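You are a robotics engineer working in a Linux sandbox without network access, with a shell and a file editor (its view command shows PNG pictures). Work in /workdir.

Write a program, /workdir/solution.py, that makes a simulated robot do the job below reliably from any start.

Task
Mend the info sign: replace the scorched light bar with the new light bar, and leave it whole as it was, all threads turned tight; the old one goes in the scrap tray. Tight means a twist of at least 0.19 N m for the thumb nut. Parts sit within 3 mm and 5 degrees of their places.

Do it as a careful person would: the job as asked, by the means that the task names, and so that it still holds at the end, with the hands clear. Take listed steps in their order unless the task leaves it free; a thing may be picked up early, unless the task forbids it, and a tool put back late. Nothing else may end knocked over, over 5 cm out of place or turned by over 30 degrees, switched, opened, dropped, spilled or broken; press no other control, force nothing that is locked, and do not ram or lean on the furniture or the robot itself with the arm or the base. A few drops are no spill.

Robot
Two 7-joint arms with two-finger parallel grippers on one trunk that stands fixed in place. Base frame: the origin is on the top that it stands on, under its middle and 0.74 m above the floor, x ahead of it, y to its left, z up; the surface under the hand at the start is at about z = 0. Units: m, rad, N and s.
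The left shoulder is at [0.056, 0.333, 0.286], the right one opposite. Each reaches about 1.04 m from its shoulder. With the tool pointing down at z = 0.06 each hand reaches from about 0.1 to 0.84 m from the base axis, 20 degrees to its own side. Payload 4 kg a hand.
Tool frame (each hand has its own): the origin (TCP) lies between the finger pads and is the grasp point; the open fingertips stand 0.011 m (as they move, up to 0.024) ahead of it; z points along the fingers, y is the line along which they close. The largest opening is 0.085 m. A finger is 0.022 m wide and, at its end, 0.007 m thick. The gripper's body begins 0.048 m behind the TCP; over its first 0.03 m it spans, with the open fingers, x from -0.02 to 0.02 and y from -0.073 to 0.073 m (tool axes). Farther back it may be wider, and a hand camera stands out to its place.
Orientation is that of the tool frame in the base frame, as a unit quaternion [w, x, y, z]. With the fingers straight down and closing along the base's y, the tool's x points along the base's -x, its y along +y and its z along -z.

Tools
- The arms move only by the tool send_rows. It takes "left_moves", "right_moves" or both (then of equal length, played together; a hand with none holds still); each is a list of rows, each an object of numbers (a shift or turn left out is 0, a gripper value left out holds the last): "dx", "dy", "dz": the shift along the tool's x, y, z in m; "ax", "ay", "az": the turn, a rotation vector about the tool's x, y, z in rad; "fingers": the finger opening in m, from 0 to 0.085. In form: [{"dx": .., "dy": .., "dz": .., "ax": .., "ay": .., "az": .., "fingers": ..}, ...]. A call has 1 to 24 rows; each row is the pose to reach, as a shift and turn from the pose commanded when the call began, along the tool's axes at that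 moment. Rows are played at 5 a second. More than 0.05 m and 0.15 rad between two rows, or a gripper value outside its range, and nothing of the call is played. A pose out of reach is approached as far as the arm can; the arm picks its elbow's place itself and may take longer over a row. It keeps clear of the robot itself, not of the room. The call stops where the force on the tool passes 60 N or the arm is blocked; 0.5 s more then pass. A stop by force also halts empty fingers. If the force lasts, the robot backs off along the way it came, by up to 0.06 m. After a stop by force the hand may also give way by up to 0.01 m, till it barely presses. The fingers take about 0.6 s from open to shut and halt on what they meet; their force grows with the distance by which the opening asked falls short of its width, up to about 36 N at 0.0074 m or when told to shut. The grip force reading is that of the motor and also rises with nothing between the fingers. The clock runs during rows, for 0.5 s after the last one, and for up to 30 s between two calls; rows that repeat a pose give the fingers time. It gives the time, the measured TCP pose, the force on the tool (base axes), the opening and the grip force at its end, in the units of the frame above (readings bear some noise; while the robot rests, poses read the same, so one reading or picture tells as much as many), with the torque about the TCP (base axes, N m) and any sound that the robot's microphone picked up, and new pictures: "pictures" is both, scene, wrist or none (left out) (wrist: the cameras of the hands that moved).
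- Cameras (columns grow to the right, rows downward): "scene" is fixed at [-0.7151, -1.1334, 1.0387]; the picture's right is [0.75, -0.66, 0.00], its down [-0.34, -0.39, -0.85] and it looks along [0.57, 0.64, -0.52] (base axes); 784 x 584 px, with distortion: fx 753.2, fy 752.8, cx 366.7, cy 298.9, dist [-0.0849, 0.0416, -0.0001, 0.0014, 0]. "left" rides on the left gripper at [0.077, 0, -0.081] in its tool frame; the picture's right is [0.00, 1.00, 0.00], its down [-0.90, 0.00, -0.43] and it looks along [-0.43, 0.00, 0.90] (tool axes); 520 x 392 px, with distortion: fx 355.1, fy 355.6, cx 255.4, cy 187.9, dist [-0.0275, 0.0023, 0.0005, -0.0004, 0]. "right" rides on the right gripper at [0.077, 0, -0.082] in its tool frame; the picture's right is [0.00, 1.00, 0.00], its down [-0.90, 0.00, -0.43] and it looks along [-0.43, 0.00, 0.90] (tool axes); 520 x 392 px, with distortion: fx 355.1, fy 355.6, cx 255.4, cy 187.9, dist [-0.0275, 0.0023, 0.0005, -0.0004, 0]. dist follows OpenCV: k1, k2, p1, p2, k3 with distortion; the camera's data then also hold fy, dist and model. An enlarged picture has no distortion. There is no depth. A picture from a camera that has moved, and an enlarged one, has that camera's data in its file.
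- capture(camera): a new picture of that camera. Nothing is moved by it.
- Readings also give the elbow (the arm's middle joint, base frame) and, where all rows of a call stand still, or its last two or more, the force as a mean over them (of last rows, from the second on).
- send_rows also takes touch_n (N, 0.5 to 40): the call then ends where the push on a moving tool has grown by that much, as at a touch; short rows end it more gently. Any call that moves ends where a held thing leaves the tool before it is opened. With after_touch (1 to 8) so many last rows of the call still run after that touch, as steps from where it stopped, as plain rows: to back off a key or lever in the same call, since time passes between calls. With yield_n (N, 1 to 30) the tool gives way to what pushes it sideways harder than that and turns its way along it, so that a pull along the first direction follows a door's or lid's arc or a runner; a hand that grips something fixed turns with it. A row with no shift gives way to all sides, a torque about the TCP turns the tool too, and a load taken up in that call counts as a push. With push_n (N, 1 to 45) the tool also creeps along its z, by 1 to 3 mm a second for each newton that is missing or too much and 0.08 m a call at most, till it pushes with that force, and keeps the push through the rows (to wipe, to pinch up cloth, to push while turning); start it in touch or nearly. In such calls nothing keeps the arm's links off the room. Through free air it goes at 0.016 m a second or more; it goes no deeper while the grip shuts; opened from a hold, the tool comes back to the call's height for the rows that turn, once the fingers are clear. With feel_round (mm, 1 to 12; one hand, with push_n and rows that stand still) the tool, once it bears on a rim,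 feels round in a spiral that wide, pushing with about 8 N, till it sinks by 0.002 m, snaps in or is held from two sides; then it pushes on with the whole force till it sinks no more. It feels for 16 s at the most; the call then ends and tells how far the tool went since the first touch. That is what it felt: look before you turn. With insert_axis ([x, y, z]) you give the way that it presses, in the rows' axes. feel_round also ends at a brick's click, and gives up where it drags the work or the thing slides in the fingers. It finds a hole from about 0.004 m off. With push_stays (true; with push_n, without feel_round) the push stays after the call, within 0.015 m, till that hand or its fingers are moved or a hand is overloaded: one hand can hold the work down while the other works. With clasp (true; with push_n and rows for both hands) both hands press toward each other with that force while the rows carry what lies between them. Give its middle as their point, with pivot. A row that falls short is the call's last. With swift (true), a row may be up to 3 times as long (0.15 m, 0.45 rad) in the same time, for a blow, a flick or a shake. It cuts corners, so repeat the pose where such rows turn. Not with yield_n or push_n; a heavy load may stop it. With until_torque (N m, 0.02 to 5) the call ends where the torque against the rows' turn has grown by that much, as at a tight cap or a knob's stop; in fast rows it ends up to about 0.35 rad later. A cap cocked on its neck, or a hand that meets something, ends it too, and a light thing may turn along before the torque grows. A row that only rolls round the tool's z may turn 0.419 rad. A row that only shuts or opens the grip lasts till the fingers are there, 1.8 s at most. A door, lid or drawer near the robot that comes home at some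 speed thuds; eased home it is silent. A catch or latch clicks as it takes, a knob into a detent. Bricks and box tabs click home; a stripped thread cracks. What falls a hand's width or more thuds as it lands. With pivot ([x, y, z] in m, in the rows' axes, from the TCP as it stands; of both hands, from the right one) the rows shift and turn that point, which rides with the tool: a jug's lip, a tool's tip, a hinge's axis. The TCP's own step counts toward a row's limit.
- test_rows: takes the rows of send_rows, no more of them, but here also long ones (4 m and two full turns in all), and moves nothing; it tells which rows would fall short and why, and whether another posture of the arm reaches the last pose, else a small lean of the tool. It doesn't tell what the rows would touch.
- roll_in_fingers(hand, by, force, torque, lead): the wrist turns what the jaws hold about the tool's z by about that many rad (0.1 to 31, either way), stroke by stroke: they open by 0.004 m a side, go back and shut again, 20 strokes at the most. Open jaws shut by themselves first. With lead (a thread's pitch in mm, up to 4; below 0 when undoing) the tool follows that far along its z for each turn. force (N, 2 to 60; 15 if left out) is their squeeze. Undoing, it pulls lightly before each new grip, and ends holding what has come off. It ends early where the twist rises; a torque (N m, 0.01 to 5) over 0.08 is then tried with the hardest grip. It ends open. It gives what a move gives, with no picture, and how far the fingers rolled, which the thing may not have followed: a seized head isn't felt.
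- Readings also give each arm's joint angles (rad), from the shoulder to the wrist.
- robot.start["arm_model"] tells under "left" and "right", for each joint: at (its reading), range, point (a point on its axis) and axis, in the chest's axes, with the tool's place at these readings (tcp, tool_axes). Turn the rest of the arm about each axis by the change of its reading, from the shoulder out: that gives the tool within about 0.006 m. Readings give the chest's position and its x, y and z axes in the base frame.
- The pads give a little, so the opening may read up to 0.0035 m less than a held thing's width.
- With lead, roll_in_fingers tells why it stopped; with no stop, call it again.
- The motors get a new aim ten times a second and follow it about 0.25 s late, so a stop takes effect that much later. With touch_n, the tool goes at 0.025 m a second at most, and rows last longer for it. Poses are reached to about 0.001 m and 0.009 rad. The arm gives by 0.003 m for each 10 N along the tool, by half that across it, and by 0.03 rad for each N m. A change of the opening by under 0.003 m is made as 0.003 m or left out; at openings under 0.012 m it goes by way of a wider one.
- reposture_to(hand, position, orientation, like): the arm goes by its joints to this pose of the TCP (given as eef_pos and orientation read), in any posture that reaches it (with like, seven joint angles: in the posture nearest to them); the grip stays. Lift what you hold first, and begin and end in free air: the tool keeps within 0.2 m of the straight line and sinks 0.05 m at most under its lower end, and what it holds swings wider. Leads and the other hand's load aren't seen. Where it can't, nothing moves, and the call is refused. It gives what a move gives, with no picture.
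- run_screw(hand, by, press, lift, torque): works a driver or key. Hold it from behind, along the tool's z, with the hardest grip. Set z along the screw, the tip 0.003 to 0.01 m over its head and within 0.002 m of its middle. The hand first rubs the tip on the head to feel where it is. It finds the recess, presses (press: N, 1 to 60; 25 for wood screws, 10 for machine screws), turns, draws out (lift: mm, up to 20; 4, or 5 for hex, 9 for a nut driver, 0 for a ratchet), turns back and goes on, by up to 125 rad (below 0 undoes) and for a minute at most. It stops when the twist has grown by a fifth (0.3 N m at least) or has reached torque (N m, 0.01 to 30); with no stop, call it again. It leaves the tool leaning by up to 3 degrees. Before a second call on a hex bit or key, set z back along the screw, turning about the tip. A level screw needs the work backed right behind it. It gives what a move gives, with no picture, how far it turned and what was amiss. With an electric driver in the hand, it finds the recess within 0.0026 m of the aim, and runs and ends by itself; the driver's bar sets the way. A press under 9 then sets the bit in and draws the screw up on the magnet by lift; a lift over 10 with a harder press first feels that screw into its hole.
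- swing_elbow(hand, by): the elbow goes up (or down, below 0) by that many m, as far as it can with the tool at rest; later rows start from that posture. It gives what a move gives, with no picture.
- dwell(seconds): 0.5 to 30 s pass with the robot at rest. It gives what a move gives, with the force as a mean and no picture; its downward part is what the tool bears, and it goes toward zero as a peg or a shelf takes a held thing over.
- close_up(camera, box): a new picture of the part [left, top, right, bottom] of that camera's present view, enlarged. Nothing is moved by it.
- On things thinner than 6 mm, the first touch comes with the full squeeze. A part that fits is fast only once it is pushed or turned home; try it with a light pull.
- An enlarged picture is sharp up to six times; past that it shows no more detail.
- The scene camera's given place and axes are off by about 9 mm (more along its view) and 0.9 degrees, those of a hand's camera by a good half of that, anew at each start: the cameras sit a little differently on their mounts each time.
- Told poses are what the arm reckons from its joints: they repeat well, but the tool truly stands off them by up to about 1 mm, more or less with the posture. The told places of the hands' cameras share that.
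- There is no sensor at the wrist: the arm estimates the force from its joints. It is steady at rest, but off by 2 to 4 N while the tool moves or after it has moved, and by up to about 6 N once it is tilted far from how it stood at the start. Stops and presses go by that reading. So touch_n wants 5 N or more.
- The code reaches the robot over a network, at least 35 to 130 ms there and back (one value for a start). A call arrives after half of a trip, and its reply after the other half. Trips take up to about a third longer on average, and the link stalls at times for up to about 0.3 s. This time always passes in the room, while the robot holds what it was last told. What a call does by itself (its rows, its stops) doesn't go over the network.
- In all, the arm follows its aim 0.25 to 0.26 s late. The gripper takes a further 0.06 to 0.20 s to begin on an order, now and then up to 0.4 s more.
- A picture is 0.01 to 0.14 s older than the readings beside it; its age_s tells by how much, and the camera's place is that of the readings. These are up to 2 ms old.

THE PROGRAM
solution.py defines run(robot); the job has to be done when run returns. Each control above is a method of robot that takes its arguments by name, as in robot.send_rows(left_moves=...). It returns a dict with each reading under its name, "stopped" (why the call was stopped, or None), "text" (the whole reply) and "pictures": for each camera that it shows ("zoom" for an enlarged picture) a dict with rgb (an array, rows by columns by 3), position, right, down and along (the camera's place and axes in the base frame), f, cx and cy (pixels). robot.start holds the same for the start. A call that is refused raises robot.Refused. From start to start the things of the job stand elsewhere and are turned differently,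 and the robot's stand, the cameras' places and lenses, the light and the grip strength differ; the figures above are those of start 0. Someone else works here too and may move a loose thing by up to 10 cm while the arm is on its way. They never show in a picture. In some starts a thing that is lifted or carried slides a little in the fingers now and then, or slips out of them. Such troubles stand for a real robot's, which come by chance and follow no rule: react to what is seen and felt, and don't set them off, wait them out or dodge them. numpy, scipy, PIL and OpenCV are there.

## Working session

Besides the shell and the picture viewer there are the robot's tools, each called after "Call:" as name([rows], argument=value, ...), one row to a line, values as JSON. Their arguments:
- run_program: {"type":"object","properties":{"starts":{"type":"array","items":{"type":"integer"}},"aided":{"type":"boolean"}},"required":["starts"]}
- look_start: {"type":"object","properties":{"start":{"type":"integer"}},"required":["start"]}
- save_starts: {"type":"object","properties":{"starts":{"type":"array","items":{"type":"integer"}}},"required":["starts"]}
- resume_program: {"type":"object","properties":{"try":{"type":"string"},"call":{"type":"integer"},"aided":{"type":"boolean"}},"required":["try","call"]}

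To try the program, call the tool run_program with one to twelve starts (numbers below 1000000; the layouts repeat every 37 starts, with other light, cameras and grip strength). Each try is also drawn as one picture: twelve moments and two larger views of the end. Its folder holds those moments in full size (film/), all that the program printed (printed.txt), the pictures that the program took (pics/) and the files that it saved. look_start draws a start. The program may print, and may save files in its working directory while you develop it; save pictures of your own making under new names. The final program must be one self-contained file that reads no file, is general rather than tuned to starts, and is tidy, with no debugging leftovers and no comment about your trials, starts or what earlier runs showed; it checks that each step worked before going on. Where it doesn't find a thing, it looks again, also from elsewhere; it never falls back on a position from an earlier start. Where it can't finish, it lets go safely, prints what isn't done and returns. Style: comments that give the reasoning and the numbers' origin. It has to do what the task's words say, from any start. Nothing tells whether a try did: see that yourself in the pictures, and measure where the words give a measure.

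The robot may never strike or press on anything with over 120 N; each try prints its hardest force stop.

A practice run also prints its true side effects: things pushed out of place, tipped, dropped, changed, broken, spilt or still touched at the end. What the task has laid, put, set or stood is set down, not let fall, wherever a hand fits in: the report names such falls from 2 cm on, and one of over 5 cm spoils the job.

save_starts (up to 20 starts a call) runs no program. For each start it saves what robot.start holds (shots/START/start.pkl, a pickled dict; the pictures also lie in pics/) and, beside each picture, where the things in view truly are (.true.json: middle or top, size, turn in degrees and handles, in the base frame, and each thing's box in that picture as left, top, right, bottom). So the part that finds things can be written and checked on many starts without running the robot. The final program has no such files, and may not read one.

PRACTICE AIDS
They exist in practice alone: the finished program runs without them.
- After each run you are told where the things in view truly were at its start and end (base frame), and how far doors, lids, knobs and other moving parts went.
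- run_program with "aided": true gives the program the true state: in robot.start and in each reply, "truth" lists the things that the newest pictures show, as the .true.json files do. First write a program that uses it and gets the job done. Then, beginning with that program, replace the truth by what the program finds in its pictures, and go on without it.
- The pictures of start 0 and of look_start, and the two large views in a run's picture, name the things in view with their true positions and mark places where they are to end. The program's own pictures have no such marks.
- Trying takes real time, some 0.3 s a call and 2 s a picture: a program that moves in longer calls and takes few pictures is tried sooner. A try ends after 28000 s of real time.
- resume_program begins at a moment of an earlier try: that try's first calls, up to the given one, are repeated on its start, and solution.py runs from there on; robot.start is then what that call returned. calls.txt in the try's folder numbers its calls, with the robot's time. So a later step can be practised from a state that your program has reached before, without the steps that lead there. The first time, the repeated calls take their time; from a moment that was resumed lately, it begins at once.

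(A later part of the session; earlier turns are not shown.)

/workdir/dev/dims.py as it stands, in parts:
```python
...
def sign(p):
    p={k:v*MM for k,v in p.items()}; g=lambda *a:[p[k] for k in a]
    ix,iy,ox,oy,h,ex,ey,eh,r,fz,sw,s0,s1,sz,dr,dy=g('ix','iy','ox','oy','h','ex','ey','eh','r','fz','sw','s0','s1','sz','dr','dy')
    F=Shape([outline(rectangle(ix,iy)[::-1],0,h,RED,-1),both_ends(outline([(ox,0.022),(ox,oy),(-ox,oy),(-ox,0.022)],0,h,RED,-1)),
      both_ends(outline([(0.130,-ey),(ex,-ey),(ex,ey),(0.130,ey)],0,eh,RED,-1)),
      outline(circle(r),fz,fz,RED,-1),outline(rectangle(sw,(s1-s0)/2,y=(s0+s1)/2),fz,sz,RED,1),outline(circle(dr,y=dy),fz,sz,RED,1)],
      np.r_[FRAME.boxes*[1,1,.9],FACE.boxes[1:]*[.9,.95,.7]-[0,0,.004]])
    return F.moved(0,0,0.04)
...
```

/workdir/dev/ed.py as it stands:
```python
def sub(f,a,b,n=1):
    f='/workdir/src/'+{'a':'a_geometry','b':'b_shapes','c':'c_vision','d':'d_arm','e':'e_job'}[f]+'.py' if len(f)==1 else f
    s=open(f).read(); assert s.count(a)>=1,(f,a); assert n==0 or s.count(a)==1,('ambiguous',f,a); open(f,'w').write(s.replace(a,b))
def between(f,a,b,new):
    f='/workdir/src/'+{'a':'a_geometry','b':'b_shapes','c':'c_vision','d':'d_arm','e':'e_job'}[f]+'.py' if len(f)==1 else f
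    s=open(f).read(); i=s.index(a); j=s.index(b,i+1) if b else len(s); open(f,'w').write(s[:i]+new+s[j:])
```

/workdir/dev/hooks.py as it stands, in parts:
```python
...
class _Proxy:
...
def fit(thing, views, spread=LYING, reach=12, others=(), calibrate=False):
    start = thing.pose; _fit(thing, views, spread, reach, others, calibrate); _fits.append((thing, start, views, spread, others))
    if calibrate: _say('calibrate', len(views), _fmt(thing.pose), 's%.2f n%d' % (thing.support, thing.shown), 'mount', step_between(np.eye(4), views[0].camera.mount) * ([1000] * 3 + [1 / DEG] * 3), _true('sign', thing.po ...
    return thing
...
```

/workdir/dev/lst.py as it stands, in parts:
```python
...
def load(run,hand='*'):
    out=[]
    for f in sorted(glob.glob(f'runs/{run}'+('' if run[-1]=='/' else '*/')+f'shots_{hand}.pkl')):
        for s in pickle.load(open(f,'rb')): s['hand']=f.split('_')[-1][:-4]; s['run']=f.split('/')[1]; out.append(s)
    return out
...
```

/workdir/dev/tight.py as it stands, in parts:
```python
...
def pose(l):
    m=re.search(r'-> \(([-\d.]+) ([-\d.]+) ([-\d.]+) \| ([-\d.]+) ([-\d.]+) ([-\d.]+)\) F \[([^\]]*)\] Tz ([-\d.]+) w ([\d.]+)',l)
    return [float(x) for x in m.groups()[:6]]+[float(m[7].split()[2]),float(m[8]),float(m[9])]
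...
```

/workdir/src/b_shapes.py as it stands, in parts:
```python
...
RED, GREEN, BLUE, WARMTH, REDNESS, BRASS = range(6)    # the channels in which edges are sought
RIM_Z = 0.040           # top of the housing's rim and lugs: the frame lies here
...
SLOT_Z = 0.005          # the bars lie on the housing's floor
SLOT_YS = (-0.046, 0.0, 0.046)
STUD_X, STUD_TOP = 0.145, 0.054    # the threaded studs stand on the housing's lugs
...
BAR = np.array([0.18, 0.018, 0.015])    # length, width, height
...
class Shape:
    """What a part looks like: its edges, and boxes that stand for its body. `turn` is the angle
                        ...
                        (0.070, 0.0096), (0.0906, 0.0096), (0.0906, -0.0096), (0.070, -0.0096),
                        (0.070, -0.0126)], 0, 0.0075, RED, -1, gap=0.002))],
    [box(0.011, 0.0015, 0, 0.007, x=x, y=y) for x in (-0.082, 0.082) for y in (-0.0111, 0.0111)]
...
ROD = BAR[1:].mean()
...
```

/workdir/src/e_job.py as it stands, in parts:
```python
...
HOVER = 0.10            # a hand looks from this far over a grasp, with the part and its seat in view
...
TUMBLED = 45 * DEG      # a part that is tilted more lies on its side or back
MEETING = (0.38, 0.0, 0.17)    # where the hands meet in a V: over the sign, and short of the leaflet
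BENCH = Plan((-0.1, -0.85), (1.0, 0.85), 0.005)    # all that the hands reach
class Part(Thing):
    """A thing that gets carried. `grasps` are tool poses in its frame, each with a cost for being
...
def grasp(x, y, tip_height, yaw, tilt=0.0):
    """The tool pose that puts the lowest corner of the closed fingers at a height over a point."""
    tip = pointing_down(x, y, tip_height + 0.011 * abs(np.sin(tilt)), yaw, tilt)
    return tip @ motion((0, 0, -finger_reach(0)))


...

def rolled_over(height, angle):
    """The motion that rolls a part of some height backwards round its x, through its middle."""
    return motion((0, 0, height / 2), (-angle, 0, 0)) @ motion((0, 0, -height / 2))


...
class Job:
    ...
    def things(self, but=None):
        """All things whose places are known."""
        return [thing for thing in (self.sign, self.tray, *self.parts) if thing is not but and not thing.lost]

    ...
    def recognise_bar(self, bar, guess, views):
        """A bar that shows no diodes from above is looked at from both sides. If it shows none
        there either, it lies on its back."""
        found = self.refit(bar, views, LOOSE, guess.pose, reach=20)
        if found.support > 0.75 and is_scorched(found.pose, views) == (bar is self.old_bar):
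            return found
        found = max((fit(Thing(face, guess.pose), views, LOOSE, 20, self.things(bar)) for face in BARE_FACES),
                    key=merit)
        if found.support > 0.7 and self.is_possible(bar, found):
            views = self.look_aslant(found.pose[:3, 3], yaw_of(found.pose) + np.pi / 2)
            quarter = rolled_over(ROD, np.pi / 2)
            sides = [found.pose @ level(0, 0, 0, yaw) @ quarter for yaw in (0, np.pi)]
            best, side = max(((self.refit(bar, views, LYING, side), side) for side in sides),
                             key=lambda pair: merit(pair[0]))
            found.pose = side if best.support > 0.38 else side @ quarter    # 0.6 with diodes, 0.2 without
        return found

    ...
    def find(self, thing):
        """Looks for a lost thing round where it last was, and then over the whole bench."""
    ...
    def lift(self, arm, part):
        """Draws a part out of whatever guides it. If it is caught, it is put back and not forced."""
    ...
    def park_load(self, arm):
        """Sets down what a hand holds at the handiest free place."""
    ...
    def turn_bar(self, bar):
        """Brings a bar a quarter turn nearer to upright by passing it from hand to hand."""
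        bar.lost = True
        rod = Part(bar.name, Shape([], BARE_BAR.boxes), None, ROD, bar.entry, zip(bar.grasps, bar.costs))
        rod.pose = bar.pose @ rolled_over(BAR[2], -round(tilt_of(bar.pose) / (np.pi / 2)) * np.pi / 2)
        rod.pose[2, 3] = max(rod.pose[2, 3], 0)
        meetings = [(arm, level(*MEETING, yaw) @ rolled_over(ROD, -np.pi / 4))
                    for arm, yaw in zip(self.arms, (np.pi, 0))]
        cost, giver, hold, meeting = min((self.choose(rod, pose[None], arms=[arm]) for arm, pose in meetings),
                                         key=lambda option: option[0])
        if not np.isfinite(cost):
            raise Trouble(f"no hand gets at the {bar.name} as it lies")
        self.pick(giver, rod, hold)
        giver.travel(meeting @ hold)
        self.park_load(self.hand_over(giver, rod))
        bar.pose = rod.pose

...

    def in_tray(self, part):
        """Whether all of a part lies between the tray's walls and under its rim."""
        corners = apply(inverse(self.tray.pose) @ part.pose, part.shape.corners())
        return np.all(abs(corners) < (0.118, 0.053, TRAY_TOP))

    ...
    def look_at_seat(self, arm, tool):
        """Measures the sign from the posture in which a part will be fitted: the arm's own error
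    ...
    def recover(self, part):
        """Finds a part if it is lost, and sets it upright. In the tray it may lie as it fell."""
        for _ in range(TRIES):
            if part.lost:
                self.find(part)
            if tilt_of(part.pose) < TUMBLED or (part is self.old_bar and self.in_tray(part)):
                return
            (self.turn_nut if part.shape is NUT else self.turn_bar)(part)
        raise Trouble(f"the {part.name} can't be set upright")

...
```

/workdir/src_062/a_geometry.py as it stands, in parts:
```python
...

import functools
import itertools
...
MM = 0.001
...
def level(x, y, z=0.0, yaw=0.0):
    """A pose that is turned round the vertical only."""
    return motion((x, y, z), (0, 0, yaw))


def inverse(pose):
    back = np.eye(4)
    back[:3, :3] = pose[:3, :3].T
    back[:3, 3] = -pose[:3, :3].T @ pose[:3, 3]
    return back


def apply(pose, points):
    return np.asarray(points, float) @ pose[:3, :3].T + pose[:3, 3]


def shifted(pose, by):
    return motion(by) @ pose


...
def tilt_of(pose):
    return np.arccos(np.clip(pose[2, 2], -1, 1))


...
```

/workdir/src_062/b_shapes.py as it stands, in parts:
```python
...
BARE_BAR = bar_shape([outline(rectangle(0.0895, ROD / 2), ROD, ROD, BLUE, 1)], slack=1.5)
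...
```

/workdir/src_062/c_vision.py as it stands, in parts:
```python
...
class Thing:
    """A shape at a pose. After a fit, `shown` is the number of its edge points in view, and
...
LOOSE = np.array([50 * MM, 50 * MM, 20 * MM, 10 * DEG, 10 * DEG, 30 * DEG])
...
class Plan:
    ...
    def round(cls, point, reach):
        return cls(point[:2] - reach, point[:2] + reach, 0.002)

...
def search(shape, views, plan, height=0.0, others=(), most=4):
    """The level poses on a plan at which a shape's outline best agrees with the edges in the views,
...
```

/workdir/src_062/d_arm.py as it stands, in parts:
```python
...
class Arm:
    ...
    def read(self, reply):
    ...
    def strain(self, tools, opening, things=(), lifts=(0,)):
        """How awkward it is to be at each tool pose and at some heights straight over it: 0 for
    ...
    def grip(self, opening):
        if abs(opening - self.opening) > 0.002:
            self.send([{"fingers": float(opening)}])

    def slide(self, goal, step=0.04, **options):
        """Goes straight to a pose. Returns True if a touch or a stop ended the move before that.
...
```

```bash
cd /workdir && cat dev/build.py && cat dev/hooks.py && cat dev/exp_drop.py && cat dev/ed.py
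```

```text
"build.py final | dev [until] | resume RUN STEP [until]"
import sys,glob,pickle,base64,zlib,re
src=''.join(open(f).read() for f in sorted(glob.glob('/workdir/src/*.py')))
mode=sys.argv[1]; R={}
if mode=='dev' and len(sys.argv)>2: R['until']=int(sys.argv[2])
if mode=='resume':
    run,k=sys.argv[2],int(sys.argv[3]); call=int(re.search(r'^ *(\d+) .*#### step %d '%k,open(f'/workdir/runs/{run}/log.txt').read(),re.M)[1])
    R=dict(k=k,call=call,state=pickle.load(open(f'/workdir/runs/{run}/state_{k}.pkl','rb'))); print('resume',run,'call',call)
    if len(sys.argv)>4: R['until']=int(sys.argv[4])
import os
if os.environ.get('EXP'): R['exp']=open(os.environ['EXP']).read()
if os.environ.get('SLIPS'): R['slips']=eval(os.environ['SLIPS'])
for key in ('AT','SEED'):
    if os.environ.get(key): R[key.lower()]=int(os.environ[key])
if mode!='final':
    src+="\nimport pickle,base64,zlib\n_RESUME=pickle.loads(zlib.decompress(base64.b64decode(%r)))\n"%base64.b64encode(zlib.compress(pickle.dumps(R)))+open('/workdir/dev/hooks.py').read()
open('/workdir/solution.py','w').write(src); compile(src,'solution.py','exec'); print(len(src.split('\n')),'lines')


# ================================================================ development hooks
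import pickle as _pk, os as _os, time as _time, traceback as _tb
np.set_printoptions(precision=2, suppress=True, linewidth=200)
_log = open('log.txt', 'w', buffering=1); _rec = open('rec.pkl', 'wb'); _S = dict(n=0, t=0, truth=[], k=0, job=None)
def _say(*a): print('%4d %6.1f' % (_S['n'], _S['t']), *a, file=_log)
def _fmt(T):
    if T[2, 2] < 0: T = T @ np.diag([-1., 1, -1, 1])
    return '(%.1f %.1f %.1f | %.2f %.2f %.2f)' % (*T[:3, 3] * 1000, T[2, 1] / DEG, -T[2, 0] / DEG, yaw_of(T) / DEG)
class _Proxy:
    def __init__(s, r): s.r = r; s.start = r.start; s.Refused = r.Refused
    def __getattr__(s, name):
        def call(**k):
            try: r = getattr(s.r, name)(**k)
            except s.r.Refused as e: _S['n'] += 1; _say('REFUSED', name, e, k); raise
            _S['n'] += 1; _S['t'] = r.get('time_s', _S['t'])
            if r.get('truth'): t = r['truth']; _S['truth'] = t['things'] if isinstance(t, dict) else t
            if name in ('capture', 'close_up'): return r
            h = k.get('hand') or ('left' if 'left_moves' in k else 'right'); rows = k.get(h + '_moves')
            w, x, y, z = r[h + '_orientation']; T = motion(r[h + '_eef_pos'], Rotation.from_quat([x, y, z, w]).as_rotvec())
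            extra = [l for l in r['text'].split('\n') if l and 'joints allow' not in l and not l.startswith(('stopped in', 'left_', 'right_', 'chest', 'time_s', 'truth'))]
            _say('   ', h[0].upper(), name[:4], '' if not rows else '%dx%s' % (len(rows), {a: round(b, 4) for a, b in rows[-1].items() if abs(b) > 5e-5 or a == 'fingers'}),
                 {a: b for a, b in k.items() if a not in ('left_moves', 'right_moves', 'hand', 'position', 'orientation', 'like')} or '', '->', _fmt(T), 'F', np.array(r[h + '_contact_force']), 'Tz', r[h + '_wrist_torque'][2], 'w', r[h + '_grip_width'],
                 'q', np.array(r[h + '_joint angles']), ('STOP ' + r['stopped'][:110]) if r['stopped'] else '', ('TEXT %s' % extra) if extra else '')
            return r
        return call
def _draw(view, things, others):
    im = cv2.resize(np.clip(view.rgb * view.camera.gain * 255, 0, 255).astype(np.uint8), None, fx=1.5, fy=1.5, interpolation=cv2.INTER_CUBIC)
    for t in things:
        P, px, n, ch, sg = visible_edges(view, t, others)
        if len(P):
            d, st = find_edges(view, px, n, ch, sg, 2 * t.shape.slack)
            for p, dd, ss in zip(px, d, st):
                cv2.circle(im, tuple(np.round(((p + .5) * 1.5 - .5) * 16).astype(int).tolist()), 16, (0, 255, 0) if ss > FAINT and abs(dd) < 1.2 * t.shape.slack else (255, 0, 0), -1, cv2.LINE_AA, 4)
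    return im[:, :, ::-1]
_look = Arm.look
def _look2(s):
    v = _look(s); v.n = _S['n']; _S['last'] = v
    _pk.dump(('view', v.n, s.name, dict(told=v.told, focal=v.focal, centre=v.centre, dist=v.dist, tool=v.tool, opening=v.opening, truth=_S['truth'])), _rec); _rec.flush()
    return v
Arm.look = _look2
_NAMES = {'sign': 'sign housing', 'frame': 'sign frame', 'face': 'sign face', 'new bar': 'new light bar', 'scorched bar': 'scorched light bar'}
def _true(name, pose):
    c = [t for t in _S['truth'] if t['name'] == _NAMES.get(name, name) and 'centre' in t]
    if not c: return ''
    t = min(c, key=lambda t: length(t['centre'] - pose[:3, 3])); return 'TRUE %s z%s y%s t%s' % (np.round(np.array(t['centre'][:2]) * 1000), round(t['foot_top_z'][0] * 1000), t['yaw'], t['tilt'])
_fit = fit; _fits = []
def fit(thing, views, spread=LYING, reach=12, others=(), calibrate=False):
    start = thing.pose; _fit(thing, views, spread, reach, others, calibrate); _fits.append((thing, start, views, spread, others))
    if calibrate: _say('calibrate', len(views), _fmt(thing.pose), 's%.2f n%d' % (thing.support, thing.shown), 'mount', step_between(np.eye(4), views[0].camera.mount) * ([1000] * 3 + [1 / DEG] * 3), _true('sign', thing.pose))
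    return thing
_os.makedirs('ov', exist_ok=True)
def _report(tag, name):
    if not _fits: return
    t, start, views, spread, others = max(_fits, key=lambda f: merit(f[0])); k = len(_fits); _fits.clear(); v = views[-1]
    _say(tag, name, _fmt(t.pose), 'd', step_between(start, t.pose) * ([1000] * 3 + [1 / DEG] * 3), 's%.2f n%d' % (t.support, t.shown), 'fits', k, _true(name, t.pose))
    cv2.imwrite('ov/%04d_%s_%s.jpg' % (v.n, tag, name.replace(' ', '')), _draw(v, [t], others), [cv2.IMWRITE_JPEG_QUALITY, 80])
    _pk.dump(('fit', tag, name, dict(edges=t.shape.edges.astype('f4'), boxes=t.shape.boxes, start=start, pose=t.pose, views=[w.n for w in views], spread=spread, support=t.support, seen=t.shown, mount=v.camera.mount, gain=v.camera.gain, others=[(o.shape.boxes, o.pose) for o in others])), _rec); _rec.flush()
def _wrap(name, namer=None):
    f = getattr(Job, name)
    def g(s, *a, **k):
        if namer: _fits.clear()
        else: _say('==', name, *[getattr(x, 'name', '') for x in a])
        try: r = f(s, *a, **k)
        except Trouble as e:
            if not getattr(e, 'said', 0): e.said = 1; _say('TROUBLE', e)
            raise
        except Exception as e:
            if not getattr(e, 'said', 0): e.said = 1; _say('TROUBLE CRASH', _tb.format_exc())
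            raise
        finally:
            if namer: _report(name, namer(*a))
        if not namer and r is not None:
            _say('  ', name, '=', *[getattr(x, 'name', None) or (_fmt(x) if np.shape(x) == (4, 4) else round(float(x), 4) if np.isscalar(x) else '') for x in (r if isinstance(r, (tuple, list)) else [r])])
        return r
    setattr(Job, name, g)
_wrap('measure', lambda t, *a: t.name); _wrap('check_hold', lambda a, *v: a.load.name if a.load else '')
for _n in 'get_bearings make_room calibrate identify find tell_bars_apart choose close_in lift lower ease_in let_go put_down park_load take_out scrap fit_in plan_strokes is_loose unscrew start_thread run_down twist_borne screw_on withdraw turn_nut turn_bar hand_over'.split():
    if hasattr(Job, _n): _wrap(_n)
_refit = Job.refit
def _refit2(s, thing, views, spread, start=None, reach=12):
    if reach != 12: _fits.clear()
    r = _refit(s, thing, views, spread, start, reach)
    if reach != 12: _report('close', thing.name)
    return r
Job.refit = _refit2
_guesses = Job.guesses
def _guesses2(s, *a, **k):
    r = _guesses(s, *a, **k); _say('guesses', *['%s%s s%.2f n%d' % ('bare' * (t.shape is BARE_BAR), _fmt(t.pose), t.support, t.shown) for t in r]); return r
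Job.guesses = _guesses2
def _wrapr(name):
    f = getattr(Job, name)
    def g(s, thing, guess, views):
        r = f(s, thing, guess, views); _say(name, _fmt(r.pose), 'tilt %.0f z-axis' % (tilt_of(r.pose) / DEG), r.pose[:3, 2], 's%.2f n%d' % (r.support, r.shown), _true(thing.name, r.pose))
        cv2.imwrite('ov/%04d_%s.jpg' % (_S['n'], name), _draw(_S['last'], [r], s.things(thing)), [cv2.IMWRITE_JPEG_QUALITY, 80]); return r
    setattr(Job, name, g)
_wrapr('recognise_nut'); _wrapr('recognise_bar')
_tb0 = top_brightness
def top_brightness(pose, views):
    r = _tb0(pose, views); _say('top_brightness %.2f' % r, pose[:3, 2]); return r
_cand = likeliest
def likeliest(*a, **k):
    t = _cand(*a, **k); _say('likeliest', '%s s%.2f n%d' % (_fmt(t.pose), t.support, t.shown)); return t
def _state(job):
    things = {n: (t.pose, t.rest, t.lost, getattr(t, 'inside', None), getattr(t, 'seat', None)) for n, t in enumerate([job.sign, job.tray, *job.parts])}
    return dict(things=things, leaflet=job.room.leaflet and job.room.leaflet.pose, lay_by=job.lay_by and job.lay_by.pose, berth=job.berth, bench=None if job.bench is None else np.packbits(job.bench),
                arms=[(a.camera.mount, a.camera.gain, a.pose, a.joints, a.opening) for a in job.arms])
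_carry = Job.carry_out
def _carry2(s, step):
    _S['job'] = s; _S['k'] += 1
    if _S['k'] <= _RESUME.get('k', 0) - 1: return True
    if _S['k'] > max(_RESUME.get('until', 99), _RESUME.get('k', 0), _RESUME.get('at', 0)): return True
    if _S['k'] == _RESUME.get('k'):
        st = _RESUME['state']; s.room.leaflet = Thing(LEAFLET, st['leaflet']); s.lay_by = Thing(FRAME, st['lay_by']); s.berth = st['berth']; s.bench = np.unpackbits(st['bench'])[:BENCH.xy[..., 0].size].reshape(BENCH.xy.shape[:2]) > 0
        for n, t in enumerate([s.sign, s.tray, *s.parts]): t.pose, t.rest, t.lost, t.inside, t.seat = st['things'][n]
        for a, x in zip(s.arms, st['arms']): a.camera.mount, a.camera.gain, a.pose, a.joints, a.opening = x
    _say('#### step', _S['k'], 'cpu %.0f' % _time.process_time()); _pk.dump(_state(s), open('state_%d.pkl' % _S['k'], 'wb'))
    if _S['k'] == _RESUME.get('k', _RESUME.get('at')) and _RESUME.get('exp'): exec(_RESUME['exp'], dict(globals(), job=s))
    if _S['k'] > _RESUME.get('until', 99): return True
    r = _carry(s, step)
    if _S['k'] == 1 and s.bench is not None: cv2.imwrite('bench.png', s.bench.T[::-1, ::-1].astype(np.uint8) * 255)
    return r
Job.carry_out = _carry2
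_cmd = Arm.command
def _cmd2(s, call, **k):
    plan = _S.get('slips')
    if plan and s.load and not _S.get('in_slip'):
        p = s.load; job = _S['job']
        key = (p.name, _S['k'])
        if key in plan and p.shape.edges.size and s.lowest_point() > 0.055:
            plan[key] -= 1
            if plan[key] < 0:
                del plan[key]; _S['in_slip'] = 1; rng = _S['rng']; pose = s.pose
                try:
                    s.load = None
                    tilt = rng.uniform(-1, 1, 3) * (0.42, 0.2, 0.1); way = np.r_[rng.uniform(-0.04, 0.04, 2), -0.015, tilt]
                    _say('FORCED SLIP', p.name, _fmt(p.pose), way)
                    rows = [dict(zip(ROW_KEYS, (way * i / 4).tolist())) for i in range(1, 5)]
                    rows[1]['fingers'] = 0.06
                    s.send(rows + [{**rows[-1], 'fingers': 0.06}] * 3 + [{**rows[-1], 'fingers': 0.0}]); s.slide(pose); s.load = p
                finally: _S['in_slip'] = 0
    return _cmd(s, call, **k)
Arm.command = _cmd2
_run = run
TRIES = 6
def run(robot):
    p = _Proxy(robot); _S['n'] = _RESUME.get('call', 0)
    rng = _S['rng'] = np.random.default_rng(_RESUME.get('seed', 0) + (0 if _RESUME.get('k') else int(np.sum(robot.start['pictures']['left']['rgb'][100], dtype=int))))
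    if _RESUME.get('slips'):
        _S['slips'] = {key: int(rng.integers(0, 5)) for key, chance in _RESUME['slips'].items() if rng.random() < chance}; _say('slips', _S['slips'])
    if _RESUME.get('k'):
        p.start = {h + k: v for h in ('left', 'right') for k, v in {'_orientation': [0, 0, 1, 0], '_eef_pos': [0, 0, 0], '_joint angles': [0] * 7, '_contact_force': [0] * 3, '_wrist_torque': [0] * 3, '_grip_width': 0.085}.items()}
    try: _run(p)
    except Exception: _say('CRASH', _tb.format_exc()); print(_tb.format_exc()[-1200:])
    _say('END cpu %.0f' % _time.process_time())
# drop the scorched bar over the housing, look, and try to get it back
rng = _S['rng']; bar = job.old_bar
def attempt(f, n=2):
    for _ in range(n):
        try: job.take_stock(); f(); return True
        except SETBACKS as e: _say('EXPTROUBLE', e)
    return False
def take():
    seats = job.sign.pose @ np.array([bar.seat, bar.seat @ level(0, 0, 0, np.pi)])
    arm, hold, goal = job.choose_or_stage(bar, seats)
    job.pick(arm, bar, hold); arm.travel(raised(goal @ hold, 0.08)); _S['arm'] = arm
for trial in range(4):
    if not attempt(take): print('NOT recovered'); break
    if trial: print('recovered')
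    arm = _S['arm']; pose = arm.pose; arm.load = None
    way = np.r_[rng.uniform(-0.05, 0.05), rng.uniform(-0.09, 0.09), 0, rng.uniform(-1, 1, 3) * (0.3, 0.2, 0.45)]
    rows = [dict(zip(ROW_KEYS, (way * i / 4).tolist())) for i in range(1, 5)]; rows[1]['fingers'] = 0.06
    arm.send(rows + [{**rows[-1], 'fingers': 0.06}] * 3); arm.slide(pose); arm.grip(OPEN); bar.lost = True
    vs = job.look_round(job.sign.pose[:3, 3], 0.36, 3)
    t = [t for t in _S['truth'] if t['name'] == 'scorched light bar']
    if t:
        t = t[0]; c = apply(inverse(job.sign.pose), np.array(t['centre']))
        ws = job.look_round(np.array(t['centre']), 0.2, 2)
        _pk.dump(dict(far=[v.n for v in vs], near=[v.n for v in ws], truth=t, state=_state(job)), open('drop_%d.pkl' % trial, 'wb'))
        msg = 'DROP at %s yaw %.0f tilt %s' % (np.round(c * 1000), wrap(2 * (t['yaw'] * DEG - yaw_of(job.sign.pose))) / 2 / DEG, t['tilt']); _say(msg); print(msg)
else: print('recovered' if attempt(take) else 'NOT recovered')
def sub(f,a,b,n=1):
    f='/workdir/src/'+{'a':'a_geometry','b':'b_shapes','c':'c_vision','d':'d_arm','e':'e_job'}[f]+'.py' if len(f)==1 else f
    s=open(f).read(); assert s.count(a)>=1,(f,a); assert n==0 or s.count(a)==1,('ambiguous',f,a); open(f,'w').write(s.replace(a,b))
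def between(f,a,b,new):
    f='/workdir/src/'+{'a':'a_geometry','b':'b_shapes','c':'c_vision','d':'d_arm','e':'e_job'}[f]+'.py' if len(f)==1 else f
    s=open(f).read(); i=s.index(a); j=s.index(b,i+1) if b else len(s); open(f,'w').write(s[:i]+new+s[j:])
```

```bash
cd /workdir && cat src/c_vision.py
```

```text
# ---------------------------------------------------------------- seeing

class Camera:
    """What is learnt about a camera: how it truly sits on its mount, and its colour cast."""

    def __init__(self):
        self.mount = np.eye(4)
        self.gain = np.ones(3, np.float32)


def finger_reach(opening):
    """How far the fingertips stand ahead of the TCP (the linkage swings them on an arc)."""
    return np.interp(opening, (0.025, 0.05, 0.085), (0.024, 0.021, 0.011))


class View:
    """A hand camera's picture, with where it was taken from and which pixels the fingers leave clear."""

    def __init__(self, picture, camera, tool=None, opening=0.0):
        self.camera, self.tool = camera, tool
        self.told = np.eye(4)
        self.told[:3] = np.transpose([picture[key] for key in ("right", "down", "along", "position")])
        self.focal = np.array([picture["f"], picture.get("fy", picture["f"])])
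        self.centre = np.array([picture["cx"], picture["cy"]])
        self.dist = np.r_[picture.get("dist", []), np.zeros(4)][:4]
        self.rgb = np.asarray(picture["rgb"], np.float32) / 255
        self.size = np.array(self.rgb.shape[1::-1])
        self.opening = opening
        self.refresh()

    def refresh(self):
        """Works out what depends on the camera's calibration."""
        self.pose = self.told @ self.camera.mount
        red, green, blue = cv2.split(cv2.GaussianBlur(self.rgb * self.camera.gain, (0, 0), 0.7))
        # Wood has 1.38 times as much green as blue, brass far more. That channel is capped, so that
        # a nut's dark wall and bright top look alike.
        self.channels = np.array([red, green, blue, (red - blue) / (red + blue + 0.05),
                                  (red - green) / (red + green + 0.05),
                                  np.minimum(1.5 * (green - 1.38 * blue), 0.12)])
        self.clear = np.ones(self.rgb.shape[:2], np.uint8)
        if self.tool is not None:
            self.mask_fingers()

    def mask_fingers(self):
        """Blanks the pads and their links, drawn a millimetre or two larger than they are."""
        tip, inner = finger_reach(self.opening), self.opening / 2
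        pad = [(x, y, z) for x in (-0.012, 0.012) for y in (inner - 0.001, inner + 0.009)
               for z in (tip + 0.001, tip - 0.04)]
        pad += [(x, inner + 0.016, tip - 0.010) for x in (-0.012, 0.012)]
        pad += [(x, inner + 0.022, tip - 0.040) for x in (-0.014, 0.014)]
        link = [(x, y, z) for x in (-0.02, 0.02) for y, z in (
            (inner, tip - 0.036), (inner + 0.022, tip - 0.036), (0.5 * inner + 0.05, -0.045),
            (0.002, -0.055), (0.07, -0.06))]
        for corners, side in itertools.product((pad, link), (1, -1)):
            pixels = self.project(apply(self.tool, np.multiply(corners, (1, side, 1))), lens=False)
            cv2.fillConvexPoly(self.clear, cv2.convexHull(pixels.astype(np.int32)), 0)

    def project(self, points, pose=None, lens=True):
        """The pixels of some points, with OpenCV's lens model."""
        local = apply(inverse(self.pose if pose is None else pose), points)
        flat = local[..., :2] / np.maximum(local[..., 2:], 0.005)
        if lens:
            k1, k2, p1, p2 = self.dist
            x, y = flat[..., 0], flat[..., 1]
            r2 = np.minimum(x * x + y * y, 2.0)
            flat = flat * (1 + k1 * r2 + k2 * r2 * r2)[..., None] + np.stack(
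                [2 * p1 * x * y + p2 * (r2 + 2 * x * x), p1 * (r2 + 2 * y * y) + 2 * p2 * x * y], -1)
        return flat * self.focal + self.centre

    def shows(self, pixels, border=1):
        inside = np.all((pixels > border) & (pixels < self.size - 1 - border), -1)
        column, row = np.moveaxis(np.clip(pixels, 0, self.size - 1).astype(int), -1, 0)
        return inside & (self.clear[row, column] > 0)

    def sample(self, channel, pixels):
        return cv2.remap(self.channels[channel], pixels.astype(np.float32), None, cv2.INTER_LINEAR,
                         borderMode=cv2.BORDER_REPLICATE)


class Thing:
    """A shape at a pose. After a fit, `shown` is the number of its edge points in view, and
    `support` the share of them that were found where that pose puts them.

    A true pose has a support of 0.85 or more in the open, and still 0.6 in a hand's shadow; a wrong
    one gets under 0.5 by chance. The limits on support throughout lie between these."""

    def __init__(self, shape, pose, name=""):
        self.shape, self.pose, self.name = shape, pose, name
        self.support, self.shown = 0.0, 0
        self.rest = 0.0      # the height at which it lies level; None if that isn't known
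        self.lost = False    # whether it has to be searched for before its pose is trusted again

    def gaps(self, points):
        """The distance from each point to its body."""
        local = apply(inverse(self.pose), points)
        return np.min([length(local - np.clip(local, low, high)) for low, high in self.shape.boxes], 0)

    def hides(self, eye, points):
        """Which lines from the eye to the points pass through its body."""
        back = inverse(self.pose)
        start = apply(back, eye)
        ray = apply(back, points) - start
        shrunk = self.shape.boxes + np.array([[0.4 * MM], [-0.4 * MM]])
        ends = (shrunk - start)[:, :, None] / np.where(abs(ray) < 1e-9, 1e-9, ray)
        enter, leave = ends.min(1).max(-1), ends.max(1).min(-1)
        return np.any((enter < leave) & (enter < 1) & (leave > 0), 0)


def hidden(view, points, things):
    """Which points lie behind any of the things."""
    behind = np.zeros(len(points), bool)
    for thing in things:
        behind |= thing.hides(view.pose[:3, 3], points)
    return behind


def visible_edges(view, thing, others):
    """A thing's outline in a view: points in its own frame, their pixels, the outward normals in
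    the picture, channels and signs."""
    points, ways, kinds = thing.shape.seen_from(apply(inverse(thing.pose), view.pose[:3, 3]))
    world = apply(thing.pose, points)
    pixels = view.project(world)
    keep = view.shows(pixels, 3) & ~hidden(view, world, [thing, *others])
    ahead = view.project(apply(thing.pose, points + MM * ways))[keep] - pixels[keep]
    normals = np.c_[-ahead[:, 1], ahead[:, 0]] / length(ahead)[:, None]
    return points[keep], pixels[keep], normals, kinds[keep, 0].astype(int), kinds[keep, 1]


def find_edges(view, pixels, normals, channels, signs, reach):
    """How far out along each normal the strongest edge of the right sign lies (pixels), and its
    steepness (change per pixel)."""
    steps = np.arange(-reach - 1.5, reach + 1.6, 0.5)
    line = pixels[:, None] + normals[:, None] * steps[:, None]
    values = np.zeros(line.shape[:2], np.float32)
    for channel in np.unique(channels):
        values[channels == channel] = view.sample(channel, line[channels == channel])
    slope = (values[:, :-4] + values[:, 1:-3] - values[:, 3:-1] - values[:, 4:]) * signs[:, None] / 3
    slope *= view.shows(line[:, :-4]) & view.shows(line[:, 4:])
    steps = steps[2:-2]
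    peak = (slope[:, 1:-1] >= slope[:, :-2]) & (slope[:, 1:-1] > slope[:, 2:])
    best = np.argmax(peak * slope[:, 1:-1] * (1 - 0.5 * (steps[1:-1] / reach) ** 2), 1)
    rows = np.arange(len(best))
    before, top, after = (slope[rows, best + k] for k in range(3))
    between = 0.25 * (before - after) / np.minimum(before - 2 * top + after, -1e-6)
    bloom = 0.17 * signs * (channels <= BLUE)    # blur moves an edge towards its dark side
    return steps[best + 1] + np.clip(between, -0.25, 0.25) - bloom, top * peak[rows, best]


FAINT = 0.012       # the least steepness that counts as an edge: about three times the grain's
# How far a thing may be from where it was thought to be, along and round its x, y and z: one that
# lies level, one that was measured a moment ago, and one that may lie anyhow.
LYING = np.array([50 * MM, 50 * MM, 1 * MM, 0.2 * DEG, 0.2 * DEG, 30 * DEG])
STEADY = np.array([1.5 * MM, 1.5 * MM, 1 * MM, 0.2 * DEG, 0.2 * DEG, 0.2 * DEG])
LOOSE = np.array([50 * MM, 50 * MM, 20 * MM, 10 * DEG, 10 * DEG, 30 * DEG])
MOUNT = np.array([5 * MM] * 3 + [0.6 * DEG] * 3)    # the stated error of a hand camera's place


def fit(thing, views, spread=LYING, reach=12, others=(), calibrate=False):
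    """Moves a thing until its edges lie on those in the views (robust Gauss-Newton, with the search
    narrowing from `reach` pixels). `spread` is how far it may plausibly be from its present pose,
    in its own axes. With `calibrate`, the mount of the views' camera is solved for as well."""
    start, camera = thing.pose, views[0].camera if calibrate else None
    spread = np.r_[spread * thing.shape.freedom, MOUNT if calibrate else []]
    state = np.zeros(len(spread))
    if calibrate:
        state[6:] = step_between(np.eye(4), camera.mount)

    def project(view, points, state):
        pose = view.told @ motion(state[6:9], state[9:]) if calibrate else view.pose
        return view.project(apply(start @ motion(state[:3], state[3:6]), points), pose)

    finest = 2 * thing.shape.slack
    for reach in [*np.geomspace(reach, finest, 2 + int(2 * np.log2(reach / finest))), finest]:
        slopes, misses, trusts = [np.zeros((0, len(state)))], [[]], [[]]
        for view in views:
            points, pixels, normals, channels, signs = visible_edges(view, thing, others)
            if len(points):
                miss, steepness = find_edges(view, pixels, normals, channels, signs, round(reach))
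                slopes.append(np.transpose([
                    np.sum((project(view, points, state + nudge) - pixels) * normals, 1) / 1e-5
                    for nudge in 1e-5 * np.eye(len(state))]))
                misses.append(miss)
                trusts.append((steepness > FAINT) * np.minimum(steepness / (4 * FAINT), 1))
        slopes, misses, trusts = np.vstack(slopes), np.hstack(misses), np.hstack(trusts)
        change = np.zeros(len(state))
        for scale in np.geomspace(reach, max(reach / 6, 0.4), 6):
            # Neighbouring points share their errors, so each counts as good to 1 pixel only.
            weights = trusts / (1 + ((misses - slopes @ change) / scale) ** 2) ** 2
            change = np.linalg.solve(slopes.T * weights @ slopes + np.diag(spread ** -2.0),
                                     slopes.T * weights @ misses - state / spread ** 2)
        state += change
        thing.pose = start @ motion(state[:3], state[3:6])
        if calibrate:
            camera.mount = motion(state[6:9], state[9:])
            for view in views:
                view.pose = view.told @ camera.mount
    thing.shown = len(misses)
    thing.support = np.sum((trusts > 0) & (abs(misses - slopes @ change) < 0.6 * finest)) / max(thing.shown, 1)
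    return thing


class Plan:
    """A map of part of the bench seen from straight above; rows run along y, columns along x."""

    def __init__(self, low, high, cell):
        self.low, self.high, self.cell = np.array(low, float), high, cell
        self.xy = np.stack(np.meshgrid(*[np.arange(a, b, cell) for a, b in zip(low, high)]), -1)

    @classmethod
    def round(cls, point, reach):
        return cls(point[:2] - reach, point[:2] + reach, 0.002)

    def points(self, height=0.0):
        return np.dstack([self.xy, np.full(self.xy.shape[:2], height)])

    def pixels(self, view, height):
        return view.project(self.points(height))

    def at(self, layer, points):
        """A layer's values under some points; nothing is known beyond the map."""
        cells = np.round((np.asarray(points)[..., :2] - self.low) / self.cell).astype(int)
        within = np.clip(cells, 0, np.array(layer.shape[::-1]) - 1)
        return layer[within[..., 1], within[..., 0]] * np.all(cells == within, -1)

    def slopes(self, views, channel, height, others):
        """The direction of edges at that height, averaged over the views: what lies at another
        height shifts from view to view and fades."""
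        total, count = np.zeros(self.xy.shape), 0
        for view in views:
            pixels = self.pixels(view, height)
            shown = view.shows(pixels)
            shown[shown] = ~hidden(view, self.points(height)[shown], others)
            shown = cv2.erode(shown.astype(np.uint8), np.ones((5, 5)))[..., None]
            picture = cv2.GaussianBlur(view.sample(channel, pixels), (0, 0), 1.0)
            slope = np.dstack(np.gradient(picture)[::-1])
            total = total + shown * slope / (length(slope)[..., None] + 1.5 * FAINT)
            count = count + shown
        return cv2.GaussianBlur((total / np.maximum(count, 1)).astype(np.float32), (0, 0), 0.8)


def search(shape, views, plan, height=0.0, others=(), most=4):
    """The level poses on a plan at which a shape's outline best agrees with the edges in the views,
    best first."""
    edges = shape.edges
    layers = np.c_[edges[:, 6], np.round(edges[:, 5] / 0.03)]
    groups = [edges[np.all(layers == layer, 1)] for layer in np.unique(layers, axis=0)]
    fields = [plan.slopes(views, int(group[0, 6]), height + group[:, 4:6].mean(), others) for group in groups]
    half = int(length(edges[:, :2]).max() / plan.cell) + 2
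    fields = [np.pad(field, ((half, half), (half, half), (0, 0))) for field in fields]
    yaws = np.linspace(0, shape.turn, int(shape.turn * half / 2.5) + 1, endpoint=False)
    best, best_yaw = np.full(plan.xy.shape[:2], -1.0), np.zeros(plan.xy.shape[:2])
    for yaw in yaws:
        rotation, score = level(0, 0, 0, yaw)[:2, :2].T, 0
        for group, field in zip(groups, fields):
            columns, rows = np.round(group[:, :2] @ rotation / plan.cell).astype(int).T + half
            pattern = np.zeros((2 * half + 1, 2 * half + 1, 2), np.float32)
            np.add.at(pattern, (rows, columns), -group[:, 7:] * group[:, 2:4] @ rotation / len(edges))
            score = score + cv2.matchTemplate(field, pattern, cv2.TM_CCORR)
        best_yaw[score > best] = yaw
        best = np.maximum(best, score)
    poses = []
    for _ in range(most):
        peak = np.unravel_index(np.argmax(best), best.shape)
        poses.append(level(*plan.xy[peak], height, best_yaw[peak]))
        covered = abs(apply(inverse(poses[-1]), plan.points())[..., :2]) < abs(edges[:, :2]).max(0) + plan.cell
        best[covered.all(-1)] = -1
    return poses


def balance_colours(camera, views):
    """Most of what a hand sees is the wooden bench; the colour cast is undone by giving that wood
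    the colour it has in neutral light."""
    colours = np.vstack([view.rgb[view.clear > 0][::7] for view in views])
    warm = colours[colours[:, 0] > 1.2 * colours[:, 2]]
    camera.gain = (np.array([0.60, 0.51, 0.37]) / np.median(warm, 0)).astype(np.float32)
    for view in views:
        view.refresh()


def bare_bench(views, plan):
    """Where most of the views that show a spot show wood: the hue that the colours were balanced
    to, and no coarser pattern than its grain."""
    votes = np.zeros(plan.xy.shape[:2])
    for view in views:
        pixels = plan.pixels(view, 0.0)
        red, warmth, redness = (view.sample(channel, pixels) for channel in (RED, WARMTH, REDNESS))
        grain = np.sqrt(np.maximum(cv2.blur(red * red, (5, 5)) - cv2.blur(red, (5, 5)) ** 2, 0)) / (red + 0.05)
        wood = (abs(warmth - 0.23) < 0.1) & (abs(redness - 0.078) < 0.035) & (red > 0.25) & (grain < 0.1)
        votes += view.shows(pixels) * np.where(wood, 1.01, -1)
    return votes > 0
```

```bash
cd /workdir && cat > /tmp/e1.py <<'EOF'
import sys; sys.path.insert(0,'/workdir/dev')
from ed import *
sub('e','''        found = max((fit(Thing(face, guess.pose), views, LOOSE, 20, self.things(bar)) for face in BARE_FACES),
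                    key=merit)
        if found.support''','''        found = max((fit(Thing(face, guess.pose), views, LOOSE, 20, self.things(bar)) for face in BARE_FACES),
                    key=merit)
        if found.shown < len(BARE_BAR.edges):    # a piece of so plain an outline fits many things
            found.support = 0.0
        if found.support''')
sub('e','''        rod = Part(bar.name, Shape([], BARE_BAR.boxes), None, ROD, bar.entry, zip(bar.grasps, bar.costs))
        rod.pose = bar.pose @ rolled_over(BAR[2], -round(tilt_of(bar.pose) / (np.pi / 2)) * np.pi / 2)
''','''        rod = make_rod(bar, bar.pose @ rolled_over(BAR[2], -round(tilt_of(bar.pose) / (np.pi / 2)) * np.pi / 2))
''')
sub('e','''def rolled_over(height, angle):''','''def make_rod(bar, pose):
    """A plain rod that stands for a bar whichever of its sides is up."""
    rod = Part(bar.name, Shape([], BARE_BAR.boxes), None, ROD, bar.entry, zip(bar.grasps, bar.costs))
    rod.pose = pose
    return rod


def rolled_over(height, angle):''')
sub('e','''    def in_tray(self, part):''','''    def reach_in(self, x, y, opening):
        """Lowers fingers that close across the slots into the open housing, to 1 mm over its cradles.
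        Returns their arm, or None if they don't get there."""
        holds = np.array([grasp(x, y, SLOT_Z + CRADLE_TOP + MM, yaw) for yaw in (0, np.pi)])
        costs = np.array([arm.strain(self.sign.pose @ holds, opening, lifts=(0, HOVER)) for arm in self.arms])
        if not np.isfinite(costs).any():
            return None
        which, best = np.unravel_index(np.argmin(costs), costs.shape)
        arm = self.arms[which]
        self.look_at_seat(arm, self.sign.pose @ holds[best])
        arm.grip(opening)
        return None if arm.slide(self.sign.pose @ holds[best], 0.002, touch_n=6) else arm

    def dredge(self, bar):
        """Feels for a bar between the good ones, and lays it on the bench. A wide grasp takes one that
        lies on the cradles. One in a lane beside them leaves no room for a finger, so it is pushed
        along the lane until its other end stands out beyond the good bars."""
        for side, end in [(0, 0), *itertools.product((1, -1), repeat=2)]:
            y = bar.seat[1, 3] + side * LANE
            if end:
                arm = self.reach_in(-end * BEYOND_BARS, y, 0)
                if not arm:
                    continue
                arm.slide(shifted(arm.pose, end * 0.016 * self.sign.pose[:3, 0]), 0.002, touch_n=6)
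            arm = self.reach_in(end * BEYOND_BARS, y, 0.05)    # the fingers' backs just clear the good bars
            if not arm:
                continue
            arm.grip(0)
            if arm.opening > 0.7 * ROD:
                rod = make_rod(bar, self.sign.pose @ level(end * 0.016, y, SLOT_Z))
                bar.lost = rod.lost = True
                self.lift(arm, rod)
                self.park_load(arm)
                bar.pose = rod.pose
                return

    def find_bar(self, bar):
        """In the housing a fallen bar is hard to make out, grey on white and rolled by any angle.
        So it is felt for there if it is seen there, or nowhere."""
        with contextlib.suppress(Trouble):
            self.find(bar)
        corners = apply(inverse(self.sign.pose @ bar.seat) @ bar.pose, bar.shape.corners())
        if bar.lost or np.all(abs(corners) < (0.125, 0.04, RIM_Z)):
            self.dredge(bar)
        if bar.lost:
            self.find(bar)

    def in_tray(self, part):''')
sub('e','''            if part.lost:
                self.find(part)
            if tilt_of''','''            if part.lost:
                (self.find_bar if part in (self.old_bar, self.new_bar) else self.find)(part)
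            if tilt_of''')
sub('e','''MEETING = ''','''LANE = 0.022            # from a slot's middle to the gap between its cradles and the next ones
BEYOND_BARS = 0.104     # along the housing: a finger there is 3 mm from the bars and 4 mm from the wall
MEETING = ''')
sub('b','''SLOT_YS = ''','''CRADLE_TOP = 0.0075     # over that floor: low walls hold a bar's ends
SLOT_YS = ''')
sub('b','''(0.070, -0.0126)], 0, 0.0075, RED''','''(0.070, -0.0126)], 0, CRADLE_TOP, RED''')
sub('a','import functools','import contextlib\nimport functools')
sub('/workdir/dev/hooks.py','turn_bar hand_over','turn_bar hand_over reach_in dredge find_bar')
sub('/workdir/dev/build.py','import os\n','''if mode=='drop':
    d=pickle.load(open(f'/workdir/runs/{sys.argv[2]}/drop_{sys.argv[3]}.pkl','rb')); R=dict(k=8,call=d['near'][-1],state=d['state'],until=8); print('resume',sys.argv[2],'call',R['call'],d['truth'])
import os
''')
EOF
python /tmp/e1.py && grep -h DROP runs/064_start*/log.txt | head -40; for d in runs/064_start*; do echo $d $(ls $d | grep drop) $(grep DROP $d/log.txt | tail -1); done
```

```text
 216  520.2 DROP at [-1. -1. 16.] yaw -0 tilt 23
 228  546.2 DROP at [-10.  15.  17.] yaw 6 tilt 3
 276  673.1 DROP at [ 12. -22.  16.] yaw -0 tilt 34
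 221  536.9 DROP at [-4. 11. 16.] yaw -8 tilt 139
 242  575.4 DROP at [ 8. 11. 17.] yaw -9 tilt 175
 409  955.0 DROP at [-23.  15.  16.] yaw -7 tilt 24
 223  536.3 DROP at [ 14. -11.  17.] yaw -8 tilt 141
 358  832.8 DROP at [24. 24. 14.] yaw -1 tilt 1
 240  583.2 DROP at [-6. -0. 17.] yaw -17 tilt 39
 237  580.0 DROP at [ -7. -14.  24.] yaw -25 tilt 8
 294  711.2 DROP at [-13. -20.  13.] yaw -0 tilt 0
 224  547.2 DROP at [  9. -25.  15.] yaw -1 tilt 138
 232  547.6 DROP at [-23. -20.  14.] yaw 3 tilt 179
 227  563.2 DROP at [-25.   4.  18.] yaw -1 tilt 6
 278  684.0 DROP at [-5. -0. 22.] yaw -3 tilt 90
 378  912.9 DROP at [-11. -23.  14.] yaw -0 tilt 90
 237  588.1 DROP at [-12.  23.  13.] yaw 1 tilt 0
 224  538.8 DROP at [14. 11. 16.] yaw 8 tilt 137
runs/064_start232 drop_0.pkl 216 520.2 DROP at [-1. -1. 16.] yaw -0 tilt 23
runs/064_start233 drop_0.pkl drop_1.pkl 276 673.1 DROP at [ 12. -22. 16.] yaw -0 tilt 34
runs/064_start234 drop_0.pkl 221 536.9 DROP at [-4. 11. 16.] yaw -8 tilt 139
runs/064_start235 drop_0.pkl drop_1.pkl 409 955.0 DROP at [-23. 15. 16.] yaw -7 tilt 24
runs/064_start236 drop_0.pkl drop_1.pkl 358 832.8 DROP at [24. 24. 14.] yaw -1 tilt 1
runs/064_start237 drop_0.pkl 240 583.2 DROP at [-6. -0. 17.] yaw -17 tilt 39
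runs/064_start238 drop_0.pkl drop_1.pkl 294 711.2 DROP at [-13. -20. 13.] yaw -0 tilt 0
runs/064_start239 drop_0.pkl 224 547.2 DROP at [ 9. -25. 15.] yaw -1 tilt 138
runs/064_start240 drop_0.pkl 232 547.6 DROP at [-23. -20. 14.] yaw 3 tilt 179
runs/064_start241 drop_0.pkl drop_1.pkl drop_2.pkl 378 912.9 DROP at [-11. -23. 14.] yaw -0 tilt 90
runs/064_start242 drop_0.pkl 237 588.1 DROP at [-12. 23. 13.] yaw 1 tilt 0
runs/064_start243 drop_0.pkl 224 538.8 DROP at [14. 11. 16.] yaw 8 tilt 137
```

```bash
cd /workdir && cat > /tmp/e2.py <<'EOF'
import sys; sys.path.insert(0,'/workdir/dev')
from ed import *
between('/workdir/dev/build.py',"if mode=='drop':","import os\n",'''if mode=='drops':
    R['multi']=[]
    for f in sorted(glob.glob(f'/workdir/runs/{sys.argv[2]}*/drop_*.pkl')):
        d=pickle.load(open(f,'rb')); call=d['near'][-1]; m=re.search(r'^ *%d +([\\d.]+) (DROP.*)'%call,open(f.rsplit('/',1)[0]+'/log.txt').read(),re.M)
        R['multi'].append((float(m[1]),dict(k=8,call=call,state=d['state'],until=int(sys.argv[3]) if len(sys.argv)>3 else 8))); print(f.split('/')[-2],call,m[1],m[2])
''')
sub('/workdir/dev/hooks.py',"    p = _Proxy(robot);","    if 'multi' in _RESUME: _RESUME.update(min(_RESUME['multi'], key=lambda m: abs(m[0] - robot.start['time_s']))[1]); print('t', robot.start['time_s'], 'call', _RESUME['call'])\n    p = _Proxy(robot);")
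EOF
python /tmp/e2.py && python dev/build.py drops 064; ls runs | tail -3; head -3 runs/064_start232/calls.txt; sed -n 214,218p runs/064_start232/calls.txt | cut -c1-200
```

```text
064_start232 216 520.2 DROP at [-1. -1. 16.] yaw -0 tilt 23
064_start233 228 546.2 DROP at [-10.  15.  17.] yaw 6 tilt 3
064_start233 276 673.1 DROP at [ 12. -22.  16.] yaw -0 tilt 34
064_start234 221 536.9 DROP at [-4. 11. 16.] yaw -8 tilt 139
064_start235 242 575.4 DROP at [ 8. 11. 17.] yaw -9 tilt 175
064_start235 409 955.0 DROP at [-23.  15.  16.] yaw -7 tilt 24
064_start236 223 536.3 DROP at [ 14. -11.  17.] yaw -8 tilt 141
064_start236 358 832.8 DROP at [24. 24. 14.] yaw -1 tilt 1
064_start237 240 583.2 DROP at [-6. -0. 17.] yaw -17 tilt 39
064_start238 237 580.0 DROP at [ -7. -14.  24.] yaw -25 tilt 8
064_start238 294 711.2 DROP at [-13. -20.  13.] yaw -0 tilt 0
064_start239 224 547.2 DROP at [  9. -25.  15.] yaw -1 tilt 138
064_start240 232 547.6 DROP at [-23. -20.  14.] yaw 3 tilt 179
064_start241 227 563.2 DROP at [-25.   4.  18.] yaw -1 tilt 6
064_start241 278 684.0 DROP at [-5. -0. 22.] yaw -3 tilt 90
064_start241 378 912.9 DROP at [-11. -23.  14.] yaw -0 tilt 90
064_start242 237 588.1 DROP at [-12.  23.  13.] yaw 1 tilt 0
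064_start243 224 538.8 DROP at [14. 11. 16.] yaw 8 tilt 137
2109 lines
064_start241
064_start242
064_start243
1 1.3 s send_rows
2 2.1 s swing_elbow
3 4.7 s reposture_to
214 514.4 s capture
215 520.2 s reposture_to
216 520.3 s capture
217 525.4 s reposture_to
218 525.4 s capture
```

Call:
resume_program(try="064_start232", call=216, aided=true)

```text
start 232: the program ran to its end; ended at 1081 s after 228 calls; force stops 0; side effects: none; picture: runs/065_start232/film.png
truly, at the start (base frame, m): sign housing middle [0.288, -0.102, 0.027], turned -51.0 degrees; new light bar middle [0.155, -0.609, 0.008], turned -70.0 degrees; sign face middle [0.288, -0.102, 0.047], turned -51.0 degrees; sign frame middle [0.288, -0.102, 0.047], turned -51.0 degrees; thumb nut middle [0.198, 0.012, 0.053], turned -51.0 degrees; thumb nut middle [0.379, -0.215, 0.053], turned -51.0 degrees; scrap top [0.386, -0.525, 0.004], turned 108.0 degrees; scrap tray middle [0.386, -0.525, 0.014], turned 108.0 degrees; repair leaflet middle [0.644, -0.242, 0.133], turned -94.0 degrees
truly, at the end (base frame, m): sign housing middle [0.289, -0.101, 0.027], turned -52.0 degrees; light bar middle [0.253, -0.13, 0.013], turned -52.0 degrees; new light bar middle [0.155, -0.609, 0.008], turned -70.0 degrees; light bar middle [0.325, -0.073, 0.013], turned -52.0 degrees; sign face middle [0.441, 0.25, 0.024], turned 0.0 degrees; sign frame middle [0.44, 0.25, 0.007], turned 0.0 degrees; thumb nut middle [0.358, 0.091, 0.008], turned 1.0 degrees; thumb nut middle [0.42, 0.051, 0.008], turned 46.0 degrees; scorched light bar middle [0.386, -0.527, 0.012], turned 109.0 degrees; scrap top [0.386, -0.525, 0.004], turned 108.0 degrees; scrap tray middle [0.386, -0.525,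 0.014], turned 108.0 degrees; repair leaflet middle [0.644, -0.242, 0.133], turned -94.0 degrees
t 520.3 call 216
Setback: the fingers didn't close on the scorched bar.
The sign is mended.
```

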